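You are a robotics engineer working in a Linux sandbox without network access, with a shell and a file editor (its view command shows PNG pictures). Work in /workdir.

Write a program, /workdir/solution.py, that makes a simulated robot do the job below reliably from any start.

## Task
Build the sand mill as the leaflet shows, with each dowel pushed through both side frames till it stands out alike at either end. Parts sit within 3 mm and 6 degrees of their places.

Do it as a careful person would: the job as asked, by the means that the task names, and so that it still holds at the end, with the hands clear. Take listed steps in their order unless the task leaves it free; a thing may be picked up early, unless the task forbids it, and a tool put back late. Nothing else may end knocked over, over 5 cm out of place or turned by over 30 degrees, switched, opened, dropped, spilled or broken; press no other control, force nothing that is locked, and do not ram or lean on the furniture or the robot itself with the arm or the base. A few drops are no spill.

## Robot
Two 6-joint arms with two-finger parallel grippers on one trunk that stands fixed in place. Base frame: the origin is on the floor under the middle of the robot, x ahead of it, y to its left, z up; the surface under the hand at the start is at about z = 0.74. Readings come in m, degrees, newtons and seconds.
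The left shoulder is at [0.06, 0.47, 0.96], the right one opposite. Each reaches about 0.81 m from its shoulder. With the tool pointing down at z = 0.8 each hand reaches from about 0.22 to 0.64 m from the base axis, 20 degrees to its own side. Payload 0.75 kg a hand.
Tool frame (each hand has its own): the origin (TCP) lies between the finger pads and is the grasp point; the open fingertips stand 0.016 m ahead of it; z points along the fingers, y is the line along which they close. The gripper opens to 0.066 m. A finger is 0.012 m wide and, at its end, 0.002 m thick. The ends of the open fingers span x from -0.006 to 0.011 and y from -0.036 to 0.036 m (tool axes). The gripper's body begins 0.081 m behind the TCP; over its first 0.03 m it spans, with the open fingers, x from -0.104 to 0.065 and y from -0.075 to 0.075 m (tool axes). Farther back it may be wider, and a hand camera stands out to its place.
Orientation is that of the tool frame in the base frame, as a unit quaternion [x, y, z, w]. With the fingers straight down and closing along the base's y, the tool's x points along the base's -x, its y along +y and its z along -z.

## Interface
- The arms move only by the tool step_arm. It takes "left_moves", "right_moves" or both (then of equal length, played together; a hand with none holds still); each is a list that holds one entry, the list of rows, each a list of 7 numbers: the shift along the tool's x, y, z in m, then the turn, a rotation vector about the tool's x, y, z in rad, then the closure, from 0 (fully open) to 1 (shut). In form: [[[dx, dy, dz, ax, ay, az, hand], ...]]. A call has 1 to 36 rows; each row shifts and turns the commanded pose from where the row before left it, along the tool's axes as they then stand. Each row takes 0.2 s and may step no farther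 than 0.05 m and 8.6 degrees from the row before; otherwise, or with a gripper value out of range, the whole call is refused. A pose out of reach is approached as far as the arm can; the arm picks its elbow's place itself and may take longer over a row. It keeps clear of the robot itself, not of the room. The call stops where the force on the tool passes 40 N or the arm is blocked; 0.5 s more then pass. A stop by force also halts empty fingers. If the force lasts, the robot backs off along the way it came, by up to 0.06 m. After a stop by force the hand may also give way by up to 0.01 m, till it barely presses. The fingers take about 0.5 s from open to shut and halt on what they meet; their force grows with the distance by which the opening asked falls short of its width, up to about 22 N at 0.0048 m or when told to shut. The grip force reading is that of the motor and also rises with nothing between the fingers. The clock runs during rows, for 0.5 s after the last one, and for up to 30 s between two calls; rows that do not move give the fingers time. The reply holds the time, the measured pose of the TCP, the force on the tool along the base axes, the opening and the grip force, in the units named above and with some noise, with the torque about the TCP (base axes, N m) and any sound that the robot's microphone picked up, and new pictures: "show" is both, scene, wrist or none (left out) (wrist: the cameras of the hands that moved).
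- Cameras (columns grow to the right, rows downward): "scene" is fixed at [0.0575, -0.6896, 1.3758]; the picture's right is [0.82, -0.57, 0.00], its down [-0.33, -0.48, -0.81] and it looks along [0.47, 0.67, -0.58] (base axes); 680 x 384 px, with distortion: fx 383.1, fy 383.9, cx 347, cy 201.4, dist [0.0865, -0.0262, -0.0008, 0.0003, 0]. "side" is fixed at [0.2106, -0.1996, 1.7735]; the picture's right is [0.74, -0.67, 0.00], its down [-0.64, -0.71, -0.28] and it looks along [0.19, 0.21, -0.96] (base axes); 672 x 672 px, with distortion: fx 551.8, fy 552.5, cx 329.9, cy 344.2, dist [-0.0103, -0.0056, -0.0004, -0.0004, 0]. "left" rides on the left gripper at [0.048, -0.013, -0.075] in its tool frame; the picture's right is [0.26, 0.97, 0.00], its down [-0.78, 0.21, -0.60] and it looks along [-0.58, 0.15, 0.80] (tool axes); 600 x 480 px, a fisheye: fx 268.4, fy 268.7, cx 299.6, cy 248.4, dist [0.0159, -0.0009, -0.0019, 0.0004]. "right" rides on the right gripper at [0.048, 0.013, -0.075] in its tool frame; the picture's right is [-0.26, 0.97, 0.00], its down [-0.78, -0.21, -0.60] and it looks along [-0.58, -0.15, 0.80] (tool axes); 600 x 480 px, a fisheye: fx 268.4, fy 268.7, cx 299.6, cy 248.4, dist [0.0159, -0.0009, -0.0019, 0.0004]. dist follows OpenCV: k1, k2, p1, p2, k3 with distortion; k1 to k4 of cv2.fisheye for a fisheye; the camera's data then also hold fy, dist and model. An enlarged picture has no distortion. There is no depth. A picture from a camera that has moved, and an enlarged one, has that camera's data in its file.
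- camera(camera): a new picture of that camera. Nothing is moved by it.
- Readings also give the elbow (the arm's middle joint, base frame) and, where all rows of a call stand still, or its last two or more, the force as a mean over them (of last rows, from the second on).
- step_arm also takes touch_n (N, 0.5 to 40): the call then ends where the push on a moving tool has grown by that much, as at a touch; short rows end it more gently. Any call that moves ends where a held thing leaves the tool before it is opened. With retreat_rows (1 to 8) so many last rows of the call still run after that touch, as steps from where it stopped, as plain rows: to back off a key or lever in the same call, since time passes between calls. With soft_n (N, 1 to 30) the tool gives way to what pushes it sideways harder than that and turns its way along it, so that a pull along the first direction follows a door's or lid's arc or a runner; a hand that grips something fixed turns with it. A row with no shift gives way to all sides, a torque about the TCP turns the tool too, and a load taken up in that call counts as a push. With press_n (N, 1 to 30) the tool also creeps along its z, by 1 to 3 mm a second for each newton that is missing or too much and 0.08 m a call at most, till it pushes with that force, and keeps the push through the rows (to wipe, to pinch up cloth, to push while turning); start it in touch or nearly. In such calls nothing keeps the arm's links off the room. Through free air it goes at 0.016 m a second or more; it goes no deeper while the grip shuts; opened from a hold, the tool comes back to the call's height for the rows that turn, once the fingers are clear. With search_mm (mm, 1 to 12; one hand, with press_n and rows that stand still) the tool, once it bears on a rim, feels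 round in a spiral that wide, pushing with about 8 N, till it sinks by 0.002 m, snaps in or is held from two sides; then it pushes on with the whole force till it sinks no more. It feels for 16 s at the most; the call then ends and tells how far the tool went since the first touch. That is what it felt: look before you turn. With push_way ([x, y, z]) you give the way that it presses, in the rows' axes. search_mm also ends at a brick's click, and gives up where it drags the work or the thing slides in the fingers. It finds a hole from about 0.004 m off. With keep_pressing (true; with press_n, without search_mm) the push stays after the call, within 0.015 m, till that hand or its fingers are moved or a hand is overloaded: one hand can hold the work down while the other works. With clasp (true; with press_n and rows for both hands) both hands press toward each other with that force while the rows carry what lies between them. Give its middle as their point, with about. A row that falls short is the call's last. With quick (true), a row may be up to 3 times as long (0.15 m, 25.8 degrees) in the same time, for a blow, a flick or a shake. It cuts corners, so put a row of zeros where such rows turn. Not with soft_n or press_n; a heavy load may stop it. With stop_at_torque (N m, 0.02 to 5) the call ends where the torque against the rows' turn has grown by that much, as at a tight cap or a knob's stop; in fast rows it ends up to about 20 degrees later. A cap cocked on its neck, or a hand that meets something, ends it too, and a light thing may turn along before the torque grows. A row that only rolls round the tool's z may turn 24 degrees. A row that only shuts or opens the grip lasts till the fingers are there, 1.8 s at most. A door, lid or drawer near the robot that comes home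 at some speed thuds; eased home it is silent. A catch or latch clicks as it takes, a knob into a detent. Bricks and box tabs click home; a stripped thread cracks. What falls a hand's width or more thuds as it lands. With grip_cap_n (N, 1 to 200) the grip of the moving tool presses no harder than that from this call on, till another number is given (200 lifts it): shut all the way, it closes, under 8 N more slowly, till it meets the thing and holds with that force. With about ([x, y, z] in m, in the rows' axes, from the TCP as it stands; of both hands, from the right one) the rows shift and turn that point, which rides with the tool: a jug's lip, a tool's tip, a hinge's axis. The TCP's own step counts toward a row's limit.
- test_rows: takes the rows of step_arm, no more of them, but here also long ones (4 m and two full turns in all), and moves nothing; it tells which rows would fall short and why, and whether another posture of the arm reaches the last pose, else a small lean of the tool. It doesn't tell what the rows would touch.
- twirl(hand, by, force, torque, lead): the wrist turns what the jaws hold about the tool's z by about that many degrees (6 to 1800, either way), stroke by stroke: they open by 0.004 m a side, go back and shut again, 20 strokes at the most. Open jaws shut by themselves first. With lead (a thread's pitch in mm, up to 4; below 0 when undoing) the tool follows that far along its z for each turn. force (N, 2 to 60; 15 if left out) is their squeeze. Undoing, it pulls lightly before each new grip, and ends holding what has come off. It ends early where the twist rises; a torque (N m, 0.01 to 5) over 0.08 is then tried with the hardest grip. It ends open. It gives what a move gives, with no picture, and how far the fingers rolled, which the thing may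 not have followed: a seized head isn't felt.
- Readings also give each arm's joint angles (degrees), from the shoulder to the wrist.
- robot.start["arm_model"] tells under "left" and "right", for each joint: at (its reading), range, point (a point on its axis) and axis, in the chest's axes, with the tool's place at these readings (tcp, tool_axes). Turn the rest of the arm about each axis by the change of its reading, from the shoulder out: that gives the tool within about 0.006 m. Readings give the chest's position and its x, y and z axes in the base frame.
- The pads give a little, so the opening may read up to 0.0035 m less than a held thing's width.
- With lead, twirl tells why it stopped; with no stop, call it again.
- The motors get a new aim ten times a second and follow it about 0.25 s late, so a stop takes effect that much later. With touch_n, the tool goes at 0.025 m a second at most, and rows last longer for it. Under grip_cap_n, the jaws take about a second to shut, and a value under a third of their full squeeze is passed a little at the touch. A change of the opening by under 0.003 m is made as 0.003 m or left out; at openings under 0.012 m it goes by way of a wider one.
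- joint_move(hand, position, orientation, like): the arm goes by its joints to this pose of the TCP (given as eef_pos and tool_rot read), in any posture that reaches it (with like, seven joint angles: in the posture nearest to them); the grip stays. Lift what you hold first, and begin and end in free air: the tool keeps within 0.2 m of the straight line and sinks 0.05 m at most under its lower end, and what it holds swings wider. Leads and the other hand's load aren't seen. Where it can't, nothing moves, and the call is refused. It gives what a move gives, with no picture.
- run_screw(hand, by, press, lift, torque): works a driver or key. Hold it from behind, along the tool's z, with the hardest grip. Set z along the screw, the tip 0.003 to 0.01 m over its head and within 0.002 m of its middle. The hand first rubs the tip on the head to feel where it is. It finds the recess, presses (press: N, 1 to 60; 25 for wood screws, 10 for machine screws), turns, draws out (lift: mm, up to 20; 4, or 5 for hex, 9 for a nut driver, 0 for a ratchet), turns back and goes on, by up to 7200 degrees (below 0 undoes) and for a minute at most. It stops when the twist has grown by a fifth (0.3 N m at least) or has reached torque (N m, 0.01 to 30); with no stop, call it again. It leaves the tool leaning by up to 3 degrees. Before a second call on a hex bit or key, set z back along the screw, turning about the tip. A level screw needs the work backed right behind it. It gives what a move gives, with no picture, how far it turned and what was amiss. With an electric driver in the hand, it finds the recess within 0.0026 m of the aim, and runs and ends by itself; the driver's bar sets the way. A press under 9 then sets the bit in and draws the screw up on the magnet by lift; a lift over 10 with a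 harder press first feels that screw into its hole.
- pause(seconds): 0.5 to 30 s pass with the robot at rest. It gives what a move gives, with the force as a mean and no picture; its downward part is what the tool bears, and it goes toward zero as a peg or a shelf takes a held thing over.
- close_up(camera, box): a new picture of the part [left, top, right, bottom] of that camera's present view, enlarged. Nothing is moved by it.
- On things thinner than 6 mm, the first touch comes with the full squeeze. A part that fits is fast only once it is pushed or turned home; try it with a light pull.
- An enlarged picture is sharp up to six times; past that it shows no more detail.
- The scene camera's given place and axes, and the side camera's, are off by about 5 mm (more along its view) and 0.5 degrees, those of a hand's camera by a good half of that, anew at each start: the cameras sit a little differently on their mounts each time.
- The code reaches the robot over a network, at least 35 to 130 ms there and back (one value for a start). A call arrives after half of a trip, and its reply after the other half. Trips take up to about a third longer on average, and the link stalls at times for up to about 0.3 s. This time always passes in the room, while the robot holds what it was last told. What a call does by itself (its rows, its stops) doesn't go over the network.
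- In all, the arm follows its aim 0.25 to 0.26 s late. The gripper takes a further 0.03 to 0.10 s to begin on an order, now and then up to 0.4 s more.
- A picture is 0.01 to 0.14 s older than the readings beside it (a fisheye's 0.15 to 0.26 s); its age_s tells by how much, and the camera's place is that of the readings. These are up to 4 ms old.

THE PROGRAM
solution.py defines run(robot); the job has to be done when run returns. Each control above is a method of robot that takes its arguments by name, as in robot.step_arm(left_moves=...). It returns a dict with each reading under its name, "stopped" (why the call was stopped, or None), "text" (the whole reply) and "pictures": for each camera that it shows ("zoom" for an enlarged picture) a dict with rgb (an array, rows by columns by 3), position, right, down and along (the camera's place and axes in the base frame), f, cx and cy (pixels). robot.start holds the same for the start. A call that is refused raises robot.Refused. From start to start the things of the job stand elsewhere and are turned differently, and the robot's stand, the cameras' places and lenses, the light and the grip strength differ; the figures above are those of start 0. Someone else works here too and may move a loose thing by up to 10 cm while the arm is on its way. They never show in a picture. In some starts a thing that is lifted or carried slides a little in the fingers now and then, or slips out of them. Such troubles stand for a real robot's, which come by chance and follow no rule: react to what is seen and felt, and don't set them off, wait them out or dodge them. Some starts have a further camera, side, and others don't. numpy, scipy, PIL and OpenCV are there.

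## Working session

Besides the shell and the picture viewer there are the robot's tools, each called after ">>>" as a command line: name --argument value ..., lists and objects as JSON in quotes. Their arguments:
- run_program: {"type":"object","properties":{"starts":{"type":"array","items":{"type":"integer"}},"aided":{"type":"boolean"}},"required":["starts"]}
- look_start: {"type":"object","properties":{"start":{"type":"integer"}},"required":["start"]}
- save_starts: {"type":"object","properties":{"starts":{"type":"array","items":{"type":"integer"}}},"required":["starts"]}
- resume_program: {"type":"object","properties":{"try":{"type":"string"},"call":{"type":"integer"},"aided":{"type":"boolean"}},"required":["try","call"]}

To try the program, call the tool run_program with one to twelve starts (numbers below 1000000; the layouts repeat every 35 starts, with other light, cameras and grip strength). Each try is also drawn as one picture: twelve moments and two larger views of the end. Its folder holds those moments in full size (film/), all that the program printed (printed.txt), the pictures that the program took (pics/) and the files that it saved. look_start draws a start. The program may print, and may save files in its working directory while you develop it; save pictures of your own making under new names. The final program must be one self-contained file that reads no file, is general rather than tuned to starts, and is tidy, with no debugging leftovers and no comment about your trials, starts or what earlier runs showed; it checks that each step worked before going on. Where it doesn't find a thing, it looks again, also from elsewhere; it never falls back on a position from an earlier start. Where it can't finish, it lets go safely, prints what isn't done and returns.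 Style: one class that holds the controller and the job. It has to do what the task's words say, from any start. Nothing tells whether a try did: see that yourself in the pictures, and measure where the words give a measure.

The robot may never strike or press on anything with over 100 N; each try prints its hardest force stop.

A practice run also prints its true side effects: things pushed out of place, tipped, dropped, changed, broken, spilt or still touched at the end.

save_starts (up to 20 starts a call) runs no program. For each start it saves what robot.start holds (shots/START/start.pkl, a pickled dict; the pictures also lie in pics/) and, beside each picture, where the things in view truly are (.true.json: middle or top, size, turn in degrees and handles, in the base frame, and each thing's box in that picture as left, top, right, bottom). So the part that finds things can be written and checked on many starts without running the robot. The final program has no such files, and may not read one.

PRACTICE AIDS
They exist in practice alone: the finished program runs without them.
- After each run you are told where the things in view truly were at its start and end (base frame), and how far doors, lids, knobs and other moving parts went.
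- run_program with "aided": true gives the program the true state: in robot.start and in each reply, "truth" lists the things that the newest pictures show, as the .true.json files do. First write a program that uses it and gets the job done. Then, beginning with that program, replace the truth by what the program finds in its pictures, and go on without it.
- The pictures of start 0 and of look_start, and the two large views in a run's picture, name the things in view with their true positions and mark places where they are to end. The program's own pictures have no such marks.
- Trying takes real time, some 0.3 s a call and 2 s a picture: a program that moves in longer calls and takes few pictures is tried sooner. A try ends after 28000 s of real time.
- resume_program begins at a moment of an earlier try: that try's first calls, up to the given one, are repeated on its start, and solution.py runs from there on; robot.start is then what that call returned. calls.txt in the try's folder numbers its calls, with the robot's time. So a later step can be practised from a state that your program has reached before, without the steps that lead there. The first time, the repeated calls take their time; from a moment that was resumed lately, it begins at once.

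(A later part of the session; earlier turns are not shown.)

```bash
cd /workdir && cat src/c_vision.py | sed -n 150,280p; cat dev/build.py; cat dev/x_all.py
```

```text
    edges, faces, points, width = edges[keep], faces[keep], points[keep], width[keep]
    index, first = np.arange(len(keep)), width.argmax(1)
    pixel = project(picture, points)
    rate = np.stack([project(picture, points + 1e-5 * axis) - pixel for axis in T[:3, :3].T], -1) / 1e-5
    along = unit(np.einsum("ijk,ik->ij", rate, edges[:, 3:6]))
    normal = np.c_[along[:, 1], -along[:, 0]]
    push = np.einsum("ij,ijk->ik", normal, rate)
    away = -np.sign(np.einsum("ij,ij->i", push, inward[keep, first]))[:, None]
    push, other = push * away, width[index, 1 - first]
    return {"point": edges[:, :3], "pixel": pixel, "normal": normal * away,
            "rate": np.c_[push, np.cross(edges[:, :3], push)],
            "inner": faces[index, first, 4].astype(int),
            "outer": np.where(other > 3, faces[index, 1 - first, 4], -1).astype(int),
            "weight": np.where((other > 0.5) & (other < 2.5), 0.4, 1.0)}


def edge_scores(picture, seen, reach):
    """Across each edge sample, pixel by pixel: how much it looks like that edge, and the exact offset."""
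    normal = seen["normal"]
    steps = np.arange(-reach - 3, reach + 4)[None, :, None]
    line = seen["pixel"][:, None] + steps * normal[:, None]
    tone = sum(cv2.remap(picture["tone"], (line + k * (normal[:, ::-1] * [1, -1])[:, None]).astype(np.float32),
                         None, cv2.INTER_LINEAR, borderMode=cv2.BORDER_REPLICATE) for k in (-1.5, 0, 1.5)) / 3
    level = np.exp(tone @ np.float32([[0.7, -0.3, -0.3], [-0.2, -0.2, 0.8], [1, 1, 1]]))
    change = np.linalg.norm(level[:, 2:] - level[:, :-2], axis=2)
    before, here, after = change[:, 1:-3], change[:, 2:-2], change[:, 3:-1]
    peak = (here >= before) & (here > after)
    offset = np.arange(-reach, reach + 1) + peak * (after - before) / np.maximum(2 * (2 * here - before - after), 1e-6)
    row, at = np.nonzero(peak & (here > 0.02))
    inner = likeness((tone[row, at + 1] + tone[row, at]) / 2, seen["inner"][row])
    outside = (tone[row, at + 5] + tone[row, at + 6]) / 2
    outer = np.where(seen["outer"][row] >= 0, likeness(outside, seen["outer"][row]), 0.6)
    contrast = (here[row, at] / np.linalg.norm(level[row, at + 3], axis=1)) ** 2
    score = np.zeros(here.shape, np.float32)
    score[row, at] = contrast / (contrast + 0.06 ** 2) * np.minimum(2 * inner, 1) * np.minimum(0.15 + 1.7 * outer, 1)
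    return score, offset


def soften(score, width):
    """Lets each peak reach sideways, falling off over about that many pixels."""
    soft = score.copy()
    for k in range(1, min(int(2 * width) + 1, score.shape[1])):
        fall = np.float32(np.exp(-0.5 * (k / width) ** 2))
        np.maximum(soft[:, k:], score[:, :-k] * fall, out=soft[:, k:])
        np.maximum(soft[:, :-k], score[:, k:] * fall, out=soft[:, :-k])
    return soft


def best_step(seen, score, root, dice):
    """The small motion, drawn from the spread root @ root.T, that lays most samples on edges."""
    reach = score.shape[1] // 2
    rate = (seen["rate"] @ root).astype(np.float32)
    rows = np.arange(len(rate)) * score.shape[1]
    leverage = np.einsum("ij,ji->i", rate, np.linalg.solve(rate.T @ rate + 30 * np.eye(6), rate.T))
    weight = np.minimum(1 + leverage / leverage.mean(), 8)
    mean, scatter = np.zeros(6), 1.3 * np.eye(6)
    for count in (900, 400, 300, 300):
        tries = mean + dice.standard_normal((count, 6)) @ scatter.T
        tries[0] = mean
        width = np.clip(0.2 * np.linalg.norm(rate @ scatter, axis=1).mean(), 1.0, 6.0)
        at = np.clip(np.rint(tries.astype(np.float32) @ rate.T) + reach, 0, 2 * reach).astype(np.int32)
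        merit = soften(score, width).ravel()[at + rows] @ (weight / weight.sum()) - 0.002 * (tries ** 2).sum(1)
        elite = tries[np.argsort(-merit)[:16]]
        mean = elite[0]
        scatter = np.linalg.cholesky(0.5 * np.cov(elite.T) + 0.04 * scatter @ scatter.T)
    return root @ mean


def fit(picture, form, T, doubt, bodies=(), seed=0, rounds=3):
    """Lays a part onto a picture, from a guess T (camera's axes) with covariance doubt (part's axes).

    Gives the pose, its squared distance from the guess in deviations, the share of edge samples that were found
    (of all, and of those that fix the worst-found direction), their number and middle, and what they alone say
    about a small motion from that pose (information matrix and vector).
    Blur may shift all edges outward or inward alike; that shift is fitted too."""
    dice = np.random.default_rng(seed)
    guess, prior = T, np.linalg.inv(doubt)
    root = np.linalg.cholesky(doubt)
    for turn in range(rounds):
        seen = marks(picture, form, T, bodies, 250 if turn < rounds - 1 else 600)
        if seen is None:
            return None
        sway = np.linalg.norm(seen["rate"] @ root, axis=1)
        reach = int(np.clip(3 * np.percentile(sway, 80) + 3, 5, 110))
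        score, offset = edge_scores(picture, seen, reach)
        step = best_step(seen, score, root, dice) if reach > 6 else np.zeros(6)
        rate, index, drift, bias = seen["rate"], np.arange(len(score)), log(inv(guess) @ T), 0.0
        for width in (2.5, 1.8, 1.3, 1.0, 0.8, 0.7):
            miss = offset - bias - (rate @ step)[:, None]
            pull = score * np.exp(-0.5 * np.minimum((miss / width) ** 2, 50))
            at = pull.argmax(1)
            weight = pull[index, at] * seen["weight"]
            weight = weight / (0.5 ** 2 * max(1, weight.sum() / 40))
            common = weight / (weight.sum() + 1 / 0.3 ** 2)
            weighted = (rate - common @ rate).T * weight
            matrix, vector = weighted @ rate, weighted @ offset[index, at]
            step = np.linalg.solve(matrix + prior, vector - prior @ drift)
            bias = common @ (offset[index, at] - rate @ step)
        T = T @ exp(step)
        root = np.linalg.cholesky(np.linalg.inv(prior + matrix * 0.003 * 20 ** turn))
    found = score[index, at] * (np.abs(offset[index, at] - bias - rate @ step) < 1.2)
    drift = log(inv(guess) @ T)
    hoped, got = ((rate.T * w * seen["weight"]) @ rate + np.linalg.inv(spread(0.7, 1.5)) for w in (1, found))
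    return {"pose": T, "surprise": drift @ prior @ drift, "share": np.average(found, weights=seen["weight"]),
            "weakest": np.linalg.eigvals(np.linalg.solve(hoped, got)).real.min(), "count": len(found),
            "middle": seen["point"].mean(0), "matrix": matrix, "vector": vector - matrix @ step, "jolted": False}


def refit(picture, form, T, doubt, jolt, bodies):
    """Like fit; where the result is poor, it looks farther afield and takes what is clearly better."""
    def merit(found):
        return found["share"] + 0.5 * found["weakest"] - min(found["surprise"], 60) / 150

    near = fit(picture, form, T, doubt, bodies)
    if near is None or (near["share"] > 0.6 and near["weakest"] > 0.35 and near["surprise"] < 25):
        return near
    far = max(filter(None, (fit(picture, form, T, doubt + jolt, bodies, seed) for seed in range(3))), key=merit, default=near)
    margin = 0.06 + 1.2 / np.sqrt(min(near["count"], far["count"])) * (near["surprise"] < 25)
    return dict(far, jolted=True) if far["share"] > 0.5 and merit(far) > merit(near) + margin else near


def table_tone(picture, tone, camera):
    """The commonest colour among the pixels that look onto the table, the dark gripper aside."""
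    grid = np.stack(np.meshgrid(np.linspace(0.27, 0.65, 60), np.linspace(-0.5, 0.5, 120), TABLE_TOP), -1).reshape(-1, 3)
    points = apply(inv(camera), grid)
    column, row = project(picture, points[in_view(picture, points)]).T.astype(int)
    samples = tone[row, column]
    samples = samples[samples[:, 2] > np.percentile(samples[:, 2], 90) - 0.6]
    some = samples[::max(1, len(samples) // 200)]
    close = norm((samples - some[:, None]) / [0.04, 0.04, 0.15]) < 1
    return samples[close[close.sum(1).argmax()]].mean(0)
"""build.py [extra dev file]: concatenates src/*.py (and an experiment that overrides run) into solution.py"""
import sys,glob
s=''.join(open(f).read() for f in sorted(glob.glob('/workdir/src/*.py')))
for f in sys.argv[1:]: s+='\n\n'+open(f).read()
open('/workdir/solution.py','w').write(s)
compile(s,'solution.py','exec');print(len(s.splitlines()),'lines')
exec(open('/workdir/dev/harness.py').read())
def dump():
    for n,v in(('matches',MATCHES),('pics',PICS),('servo',SERVO)): pickle.dump(v,open(n+'.pkl','wb'))
def checkpoint(name):
    f=getattr(SandMill,name)
    def g(self,*a,**k):
        try: return f(self,*a,**k)
        finally: save(self,f'{SPY.n}_{name}');dump()
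    setattr(SandMill,name,g)
for _n in('survey','place_base','seat','axle','pin','recover'): checkpoint(_n)
def run(robot):
    m,tag=begin(robot)
    try:
        done=m.build();m.finish()
        print('DONE' if done else 'NOT DONE',list(m.fitted),'t',SPY.t,'calls',SPY.n,'cpu',time.process_time())
    except Exception as e:
        print('FAILED',repr(e));say(traceback.format_exc())
    dump()
```

```bash
cd /workdir && cat src/f_sight2.py src/h_handle.py
```

```text
    # ------------------------------------------------------------ searching

    def upright(self, T, mm, degrees):
        """A spread that is given in the room's axes, in those of a thing at that pose."""
        change = adjoint(pose(turn=T[:3, :3].T))
        return change @ spread(mm, degrees) @ change.T

    def snap(self, hand):
        """A picture, kept together with the readings that go with it."""
        picture = self.develop(hand, self.robot.camera(camera=hand)["pictures"][hand])
        return dict(picture, reply=self.reply, eye=self.place(hand + " camera"))

    def revisit(self, views):
        """Goes through earlier pictures, with the arms thought back to where they were."""
        present = self.reply
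        for view in views:
            self.take(view["reply"])
            view["eye"] = self.place(view["hand"] + " camera")
            view["tilt"] = np.sqrt(np.trace(self.doubt(view["hand"] + " camera")[3:, 3:]) / 2) / DEG + 0.5
            yield view
        self.take(present)

    def verify(self, views, kind, poses, beside, loose):
        """Fits a part's edges near each of these poses. For the best pose: the evidence, the pose, and each view's fit."""
        def fit_in(view, T):
            back, tilt, far = inv(view["eye"]), view["tilt"] + 2 * loose, 15 if kind == "leaflet" else 3
            screens = view["screens"] + [(form["solids"], back @ place, 0.3 * MM) for form, place in beside]
            return fit(view, SHAPES[kind], back @ T, self.upright(T, np.add((far, far, 2), 2 * tilt), (tilt, tilt, 5)), screens)

        tried = [(T, [fit_in(view, T) for view in views]) for T in poses]
        evidence = [sum(map(support, fits)) for _, fits in tried]
        return max(evidence), *tried[np.argmax(evidence)]

    def seek(self, views, kind, loose=False):
        """Searches pictures for a thing, or for a holder with its load: as it is laid out or, if loose, lying any way.
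        Gives the evidence, the pose, and what verify says of each part."""
        members, best = LOADS.get(kind, [(kind, VARIANTS.get(kind, np.eye(4)[None]))]), (0, None, None)
        for rest, turn, materials in RESTING[kind][:None if loose else 1]:
            for view in self.revisit(views):
                view["screens"] = self.screens(view["hand"], view["eye"])
                alike = [(SHAPES[other]["solids"], inv(view["eye"]) @ self.place(name), 3 * MM)
                         for name, other in self.kind.items() if {*RESTING[other][0][2]} & {*materials}]
                colour, taken = suits(view, materials) - 0.4, covered(view, view["screens"])
                view["colour"] = np.where(covered(view, alike) | off_table(view, self.table), 0,
                                          np.where(taken, colour.clip(0), colour))
                view["table"] = np.where(taken, 0, 0.4 * (suits(view, [TABLE]) - 0.6))
            shapes = [(SHAPES[part], rest @ poses[0]) for part, poses in LOADS.get(kind, ())] + [(SHAPES[kind], rest)]
            for merit, T in sightings(views, shapes, turn, self.table, self.obstacles(), self.dice):
                placed = [(form, T @ local) for form, local in shapes]
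                checks = [self.verify(views, part, T @ rest @ poses, placed[:k] + placed[k + 1:], loose)
                          for k, (part, poses) in enumerate(members)]
                evidence = merit * sum(max(check[0], 0) for check in checks)
                say('   sighting',kind,'%.1f m%.2f'%(evidence,merit),mmdeg(T)[[0,1,5]],turn)
                if evidence > best[0]:
                    best = (evidence, T @ rest, checks)
        return best

    def adopt(self, views, kind, T, checks, loose=False):
        """Takes what seek has found into the filter."""
        name, tilt = self.missing(kind)[0], 0.15 + 3 * (loose or kind in VARIANTS)
        T = T if kind in LOADS else checks[0][1]
        doubt = self.upright(T, (40, 40, 2.5 * tilt), (tilt, tilt, 20)) + spread(0, (0, 10 * (kind in WHEELS), 0))
        self.add(name, None, T, doubt, kind)
        for (part, _), (evidence, place, fits) in zip(LOADS.get(kind, [(kind, None)]), checks):
            member = name
            if kind in LOADS:
                if evidence < 1 or not self.missing(part):
                    continue
                member = self.missing(part)[0]
                self.add(member, name, inv(T) @ place, spread((0.7, 1.5, 0.5), 0.6), part)
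            order = np.argsort([-support(found) for found in fits])
            for k, view in enumerate(self.revisit([views[k] for k in order])):
                if k:
                    self.match(view, member)
                else:
                    self.absorb(member, view["hand"] + " camera", fits[order[0]])
            self.attach(member, None)
            if loose:
                self.ground(member)
            say('FOUND',member,mmdeg(self.place(member)),round(evidence,1))

    def ground(self, name, height=3):
        """Takes in that a part lies on the table, if it seems to come within so many millimetres of it."""
        points = SHAPES[self.kind[name]]["points"]
        for _ in range(3):
            heights = apply(self.place(name), points)[:, 2] - TABLE_TOP
            if heights.min() < height * MM:
                rates = adjoint(pose(-points[heights.argmin()])) @ self.rates(name)
                self.assume(self.place(name)[2:3, :3] @ rates[:3], [-heights.min()], 0.3 * MM)

    def missing(self, *kinds):
        return [name for kind in kinds for name in NAMES.get(kind, [kind]) if name not in self.kind]

    def overview(self, hand, x, y, tilt, distance):
        tool = shift(x, y * SIDE[hand], TABLE_TOP / MM) @ pointing(0, tilt, 180) @ shift(z=-distance)
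        self.step_aside(OTHER[hand])
        self.go(hand, self.joints(hand, tool))

    def survey(self):
        """Looks over the table, and again from other places while something is missing.
        The base comes first: its pictures tell how the cameras really point."""
        views, loose = [], bool(self.kind)
        self.empty_hands()
        for attempt in range(3):
            for hand in HANDS:
                for x, y, tilt, distance in OVERVIEWS:
                    if attempt:
                        self.watch(hand, np.array([x * MM, y * MM * SIDE[hand], TABLE_TOP]), [])
                    else:
                        self.overview(hand, x, y, tilt, distance)
                    views.append(self.snap(hand))
            if self.missing("base"):
                (evidence, *found), view = max(((self.seek([view], "base"), view) for view in views), key=lambda v: v[0][0])
                if evidence < EVIDENCE:
                    continue
                self.adopt([view], "base", *found)
            for view in self.revisit(sorted(views, key=lambda view: norm((view["eye"] - self.place("base"))[:3, 3]))):
                self.match(view, "base")
            bare = sum(bare_table(view, view["eye"]) for view in self.revisit(views))
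            self.table = ConvexHull(GROUND[bare > 0][:, :2]).equations
            say('TABLE',GROUND[bare>0].min(0),GROUND[bare>0].max(0))
            for kind in RESTING:
                while self.missing(kind):
                    evidence, *found = self.seek(views[-16:], kind, loose)
                    if evidence < EVIDENCE:
                        break
                    self.adopt(views[-16:], kind, *found, loose)
            if not self.missing("leaflet", *HOLDS):
                break
            loose = True
        if self.missing(*HOLDS):
            raise Failure(f"the {self.missing(*HOLDS)[0]} can't be found")
        self.surveyed = True

    def find(self, name):
        """Looks for a part that isn't where it was thought to be: around that place first, then everywhere."""
        kind, last, views = name.split()[0], self.place(name), []
        if name not in self.fitted:
            self.kind.pop(name, None)
        focus = np.r_[last[:2, 3], TABLE_TOP]
        free = sorted((hand for hand in HANDS if not self.held(hand)), key=lambda hand: -SIDE[hand] * focus[1])
        for hand in (free * 2)[:1] * 2 + free * 2:
            if not self.watch(hand, focus, []):
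                continue
            views.append(self.snap(hand))
            evidence, *found = self.seek(views, kind, True) if len(views) % 2 == 0 else (0,)
            if evidence > 2 * EVIDENCE:
                self.fitted.pop(name, None)
                self.kind.pop(name, None)
                self.adopt(views, kind, *found, True)
                break
        if name not in self.kind:
            self.survey_anew(kind, last)
        if name == "base":
            self.orient_base(last)

    def survey_anew(self, kind, last):
        """Surveys the table for a part. The holder that it was in is looked for again too, with all its load."""
        def near(name, T):
            return name not in self.fitted and self.parent[name] is None and norm((self.place(name) - T)[:2, 3]) < 0.08

        holders = [name for name, load in LOADS.items() if load[0][0] == kind and name in self.kind and near(name, last)]
        for holder in holders:
            self.kind = {name: other for name, other in self.kind.items()
                         if not (other in (holder, kind) and near(name, self.place(holder)))}
        try:
            self.survey()
        finally:
            self.kind.update(zip(holders, holders))

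    def orient_base(self, like):
        if (inv(like) @ self.place("base"))[0, 0] < 0:
            self.turn_round("base")

    def review(self):
        """Sees from above whether the base and the parts that stand about are still where they were."""
        names = ["base", *self.standing()]
        seen = []
        for hand in HANDS:
            self.overview(hand, *OVERVIEWS[0])
            seen.append(self.look(hand, *names))
        for name, results in zip(names, zip(*seen)):
            if False in results and True not in results:
                self.find(name)

    def standing(self):
        return [name for name in ("tray", "hopper", "sieve", *WHEELS) if name in self.kind and self.parent[name] is None]

    # ------------------------------------------------------------ handling parts

    def travel(self, hand, stops):
        for stop in stops:
            path = between(self.q[hand], stop, 16)
            narrow = self.gaps(hand, path, self.obstacles(hand)).min() < 0.7 * CLEARANCE
            self.follow(hand, path[1:], 0.5 if narrow or self.held(hand) in WHEELS else 1)

    def go(self, hand, goal, make_way=True):
        """Moves an arm through free air to a posture. The other arm steps aside if it has to."""
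        if np.allclose(goal, self.q[hand], atol=0.7 * DEG):
            return
        if not np.isfinite(goal).all():
            raise Setback(f"the {hand} arm is too short")
        taken = make_way and self.gaps(hand, goal, boxes_of(self.other_arm(hand))) < 15 * MM
        stops = None if taken else self.route(hand, goal, 1 if make_way else 3)
        if stops is None and make_way:
            self.step_aside(OTHER[hand], hand_shapes(hand, self.tool(hand, goal), FULL_OPENING))
            stops = self.route(hand, goal)
        if stops is None:
            self.shunned[hand].append(goal)
            raise Setback(f"the {hand} arm finds no way")
        self.travel(hand, stops)

    def step_aside(self, hand, keep_clear=()):
        """Takes an arm out of the other's way. A load stays over the table, on the arm's own side."""
        if hand in self.firm or self.held(hand) in self.fitted:
            return
        if not self.held(hand):
            return self.go(hand, PARKED[hand], False)
        places = self.dice.uniform((0.25, 0.15, 0.82), (0.55, 0.55, 1.05), (600, 3)) * [1, SIDE[hand], 1]
        q = self.joints(hand, pose(places, spin(2, self.dice.normal(0, 0.6, 600)) @ self.place(hand)[:3, :3]))
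        q = q[np.isfinite(strain(q))]
        gap = self.gaps(hand, q, self.obstacles(hand, more=keep_clear))
        cost = strain(q) + self.load_risk(hand, q) + 0.5 * np.abs(q - self.q[hand]).max(1) - 50 * gap
        cost -= 8 * SIDE[hand] * self.tool(hand, q)[:, 1, 3]
        self.go(hand, q[cost.argmin()], False)

    def clear_for(self, hand, tools, opening):
        """Has the other arm step aside if it is near these poses of the tool."""
        other = OTHER[hand]
        if self.gaps(hand, self.joints(hand, tools), boxes_of(self.arm_shapes(other)), opening).min() < 1.5 * CLEARANCE:
            self.step_aside(other, [shape for tool in tools for shape in hand_shapes(hand, tool, FULL_OPENING)])

    def watch(self, hand, focus, names, keep_clear=()):
        """Brings a hand to where it sees these parts well. False if it finds no such place."""
        if self.closure[hand] and not self.held(hand):
            self.set_opening(hand, FULL_OPENING)
        for k, q in enumerate(self.viewpoints(hand, focus, names, keep_clear)[:5]):
            stops = [] if np.allclose(q, self.q[hand], atol=0.7 * DEG) else self.route(hand, q, 1 + k // 2)
            if stops is not None:
                self.travel(hand, stops)
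                return True
        return False

    def grip(self, hand, name, hold, grasp, askew=np.eye(4)):
        """Goes to a part, looking at it on the way in, and shuts the fingers on it."""
        width = HOLDS[self.kind[name]]["width"][hold]
        opening = min(width + SLACK, FULL_OPENING)
        back = self.joints(hand, self.place(name) @ grasp @ shift(z=-60))
        wide = self.gaps(hand, back, self.obstacles(hand), FULL_OPENING) > 8 * MM
        self.set_opening(hand, FULL_OPENING if wide else opening)
        self.go(hand, back, self.parent[name] not in HANDS)
        if not self.look(hand, name, close=True)[0]:
            raise Setback(f"the {name} isn't where it was", name)
        self.set_opening(hand, opening)
        self.line(hand, self.place(name) @ grasp @ shift(z=-20), 0.5)
        if self.look(hand, name)[0] is False:
            raise Setback(f"the {name} isn't where it was", name)
        self.trim(hand, self.place(name) @ grasp, 1.5)
        self.set_opening(hand, 0, 4)
        if not width - 5 < self.opening[hand] < width + 7:
            raise Setback(f"the fingers missed the {name}", name)
        self.attach(name, hand)
        self.hold[hand], self.gripped[hand] = hold, self.opening[hand]
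        square = grasp @ inv(askew)
        self.local[name] = exp(log(self.local[name] @ square) * [1, 0, 1, 0, 1, 0]) @ inv(square)
        self.loosen(name, spread(1, 1.5))
        if name in self.dowels and grasp[1, 3] > 0:
            self.turn_round(name)

    def check_hold(self, hand, mm=1.0, degrees=1.5):
        """Measures anew how the part lies in the fingers."""
        name = self.held(hand)
        self.loosen(name, self.slip(name, mm, degrees))
        if self.look(hand, name)[0] is False:
            raise Setback(f"the {name} has slipped", name)

    def pick(self, hand, name, hold, grasp, askew):
        self.clear_for(hand, self.place(name) @ grasp @ shift(z=[0, -60]), FULL_OPENING)
        self.grip(hand, name, hold, grasp, askew)
        height = self.place(name)[2, 3] + LIFT
        for _ in range(2):
            if self.place(name)[2, 3] < height - 7 * MM:
                self.line(hand, pose((height - self.place(name)[2, 3]) * Z) @ self.place(hand), 0.2, False)
                self.check_hold(hand, 2, 3)

    def draw_back(self, hand, length):
        """Draws the tool straight back by so many millimetres, or as far as the arm can."""
        tools = self.place(hand) @ shift(z=-np.linspace(0, length, 12))
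        q = self.joints(hand, tools)
        reach = np.cumprod(np.abs(np.diff(q, axis=0)).max(1) < 15 * DEG).sum()
        self.line(hand, tools[reach], 0.4)

    def let_go(self, hand, parent, back=50, steady=None):
        """Opens the fingers and draws them back. Loose between them, a part is first steadied at that pose."""
        name, width = self.held(hand), self.opening[hand] + 1
        tool = None if steady is None else self.bring(hand, steady)
        self.attach(name, parent)
        if steady is not None:
            self.set_opening(hand, width + 3.5)
            self.trim(hand, pose(2 * MM * Z) @ tool, 1.0, 0.1)
            self.local[name] = inv(self.place(parent)) @ steady
        self.set_opening(hand, width + SLACK, 3)
        self.draw_back(hand, back)
        self.loosen(name, spread(0.7, 1))

    def hand_over(self, giver, value):
        """Passes a part to the other hand, in the air over the table."""
        name, taker = self.held(giver), OTHER[giver]
        kind, boxes = self.kind[name], self.obstacles(but=[name])
        cost = self.passes(kind, giver, inv(self.local[name]), self.opening[giver] + 1, value[taker])
        best = np.argsort(cost, None)[:min(24, np.isfinite(cost).sum())]
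        turns, takes = np.unravel_index(best, cost.shape)
        grasps = symmetries(kind, 15)[turns] @ HOLDS[kind]["tool"][takes]
        places = pose(self.dice.uniform((0.26, -0.25, 0.8), (0.55, 0.25, 1.1), (12000, 3)),
                      Rotation.random(12000, self.dice).as_matrix())
        giving = self.joints(giver, places @ inv(self.local[name]) @ shift(z=[[0], [-50]]))
        ease = strain(giving).mean(0) + 0.3 * np.nan_to_num(np.abs(giving[0] - self.q[giver]).max(1))
        some = np.argsort(ease)[:min(2000, np.isfinite(ease).sum())]
        places, giving = places[some], giving[:, some]
        taking = self.joints(taker, places[:, None] @ grasps @ shift(z=[[[0]], [[-60]]]))
        total = (ease[some] + 0.8 * self.load_risk(giver, giving[0]))[:, None] + strain(taking).mean(0) + cost.ravel()[best]
        total += 0.2 * np.nan_to_num(np.abs(taking[0] - PARKED[taker]).max(-1))
        total += np.where(np.abs(taking[0] - taking[1]).max(-1) < 30 * DEG, 0, np.inf)
        order = np.argsort(total, None)[:min(3000, np.isfinite(total).sum())]
        for first in range(0, len(order), 100):
            k, g = np.unravel_index(order[first:first + 100], total.shape)
            gap = np.minimum(self.gaps(giver, giving[:, k], boxes), self.gaps(taker, taking[:, k, g], boxes, FULL_OPENING))
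            clear = np.flatnonzero(gap.min(0) > 1.3 * CLEARANCE)
            if len(clear):
                k, g = k[clear[0]], g[clear[0]]
                break
        else:
            raise Setback(f"the {name} can't be passed on")
        self.clear_for(giver, self.tool(giver, giving[:, k]), None)
        self.go(giver, giving[0, k])
        self.check_hold(giver)
        self.grip(taker, name, takes[g], grasps[g])
        self.set_opening(giver, self.opening[giver] + SLACK + 1, 3)
        self.draw_back(giver, 50)
        self.check_hold(taker, 2, 4)

    def fetch(self, name, value, direct=False):
        """Gets a part into a hand in one of the holds that are worth most; unless it has to be direct, if need be
        by way of a handier place on the table. Gives the hand."""
        kind, free = self.kind[name], [hand for hand in HANDS if self.held(hand) in (None, name)]
        ahead = self.with_passes(kind, value, 2 * (len(free) - 1))
        if self.parent[name] not in HANDS:
            cost, hand, *grasp = self.best_grasp(name, ahead, free)
            if np.isinf(cost) and len(free) < 2:
                self.empty_hands()
                return self.fetch(name, value, direct)
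            if np.isinf(cost) and not direct and np.isfinite([*value.values()]).any():
                self.put_aside(name, min(HANDS, key=lambda h: value[h].min()))
                return self.fetch(name, value, True)
            if np.isinf(cost):
                raise Setback(f"the {name} is out of reach", name)
            self.pick(hand, name, *grasp)
        for rounds in (1, 0) if len(free) == 2 else ():
            hand = self.parent[name]
            if self.hold[hand] is None or value[hand][self.hold[hand]] > ahead[hand][self.hold[hand]]:
                ahead = self.with_passes(kind, value, rounds)
                self.hand_over(hand, ahead)
        return self.parent[name]

    def move(self, name, spots, costs=0):
        """Sets a part down on the table, at the handiest of these poses."""
        hand = self.fetch(name, self.worth(name, spots, LIFT * Z, extra=costs), True)
        goals = spots[:, None] @ symmetries(self.kind[name])
        cost = self.efforts(hand, self.bring(hand, goals), self.opening[hand] + 1, np.reshape(costs, (-1, 1)),
                            self.obstacles(but=[name]), LIFT * Z)
        if np.isinf(cost.min()):
            self.hold[hand] = None
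            raise Setback(f"there is no room to set the {name} down")
        goal = goals[np.unravel_index(cost.argmin(), cost.shape)]
        tools = self.bring(hand, shift(z=[0, 35]) @ goal)
        self.clear_for(hand, tools, None)
        self.go(hand, self.joints(hand, tools[1]))
        self.check_hold(hand)
        self.line(hand, self.bring(hand, shift(z=7) @ goal), 0.3)
        self.line(hand, self.bring(hand, shift(z=-1) @ goal), 0.1, False)
        self.let_go(hand, None)
        self.ground(name, 12)
        self.loosen(name, self.jolt(name) / 4)
        if self.look(hand, name, close=True)[0] is False:
            raise Setback(f"the {name} didn't stay where it was put", name)

    def put_aside(self, name, taker=None):
        """Sets a part down in a free place that the work doesn't need; for a taker, where that hand can pick it up."""
        kind = self.kind[name]
        rest, turn, _ = RESTING[kind][kind in ("frame", "deck", "dowel")]
        x, y, turns = np.meshgrid(np.arange(240, 640, 25), np.arange(-500, 501, 25), np.arange(0, 2 * turn + 1, 30)[:-1 if turn else 1])
        # The fingertips stand out below the deck, so it is let go a little above the table.
        spots = shift(x.ravel(), y.ravel(), TABLE_TOP / MM + 5 * (kind == "deck")) @ about(2, turns.ravel()) @ rest
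        points = apply(spots, SHAPES[kind]["points"])
        gap = box_gaps(points, boxes_of(self.things([name]) + self.reserved)).min(1)
        costs = 3 * np.maximum(1 - gap / 0.07, 0) ** 2 + 2 * norm(spots[:, :2, 3] - self.place(name)[:2, 3])
        costs[(gap < 0.02) | ~within(self.table, points, 0.04).all(1)] = np.inf
        tools = spots[:, None] @ symmetries(kind, 30) @ HOLDS[kind]["tool"][0]
        ease = {hand: (strain(self.joints(hand, tools)) + 2 * tools[..., 2, 2] + 2).min(1) for hand in HANDS}
        nearer = min(HANDS, key=lambda hand: norm(self.place(name)[:3, 3] - self.shoulder[hand]))
        costs += (ease[taker] if taker else np.minimum(*ease.values())) + 0.5 * ease[nearer].clip(max=4)
        some = np.argsort(costs)[:min(600, np.isfinite(costs).sum()):6]
        if taker:
            costs[some] += self.efforts(taker, tools[some], HOLDS[kind]["width"][0], 0, self.obstacles(but=[name]), LIFT * Z).min(1)
        self.move(name, spots[some], costs[some])

    def lay_down(self, hand):
        """Lets go of a load just above a free part of the table, whichever way it lies in the fingers."""
        name, count = self.held(hand), 3000
        tools = pointing(*self.dice.uniform((-180, 0, -180), (180, 90, 180), (count, 3)).T)
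        points = apply(tools @ self.local[name], SHAPES[self.kind[name]]["points"])
        places = np.c_[self.dice.uniform((0.25, -0.5), (0.6, 0.5), (count, 2)), TABLE_TOP + 6 * MM - points[..., 2].min(1)]
        tools = pose(places) @ tools
        q = self.joints(hand, shift(z=[[0], [40]]) @ tools)
        some = np.flatnonzero(np.isfinite(strain(q)).all(0))
        gap = box_gaps(points[some] + places[some, None], boxes_of(self.things([name]) + self.reserved)).min(1)
        cost = strain(q[0, some]) + self.load_risk(hand, q[0, some]) + 20 * places[some, 2] - 60 * gap
        cost[self.gaps(hand, q[0, some], self.obstacles(hand, [name]), self.opening[hand] + SLACK) < 8 * MM] += 100
        self.go(hand, q[1, some[cost.argmin()]])
        self.line(hand, tools[some[cost.argmin()]], 0.2, False)
        self.let_go(hand, None)
```

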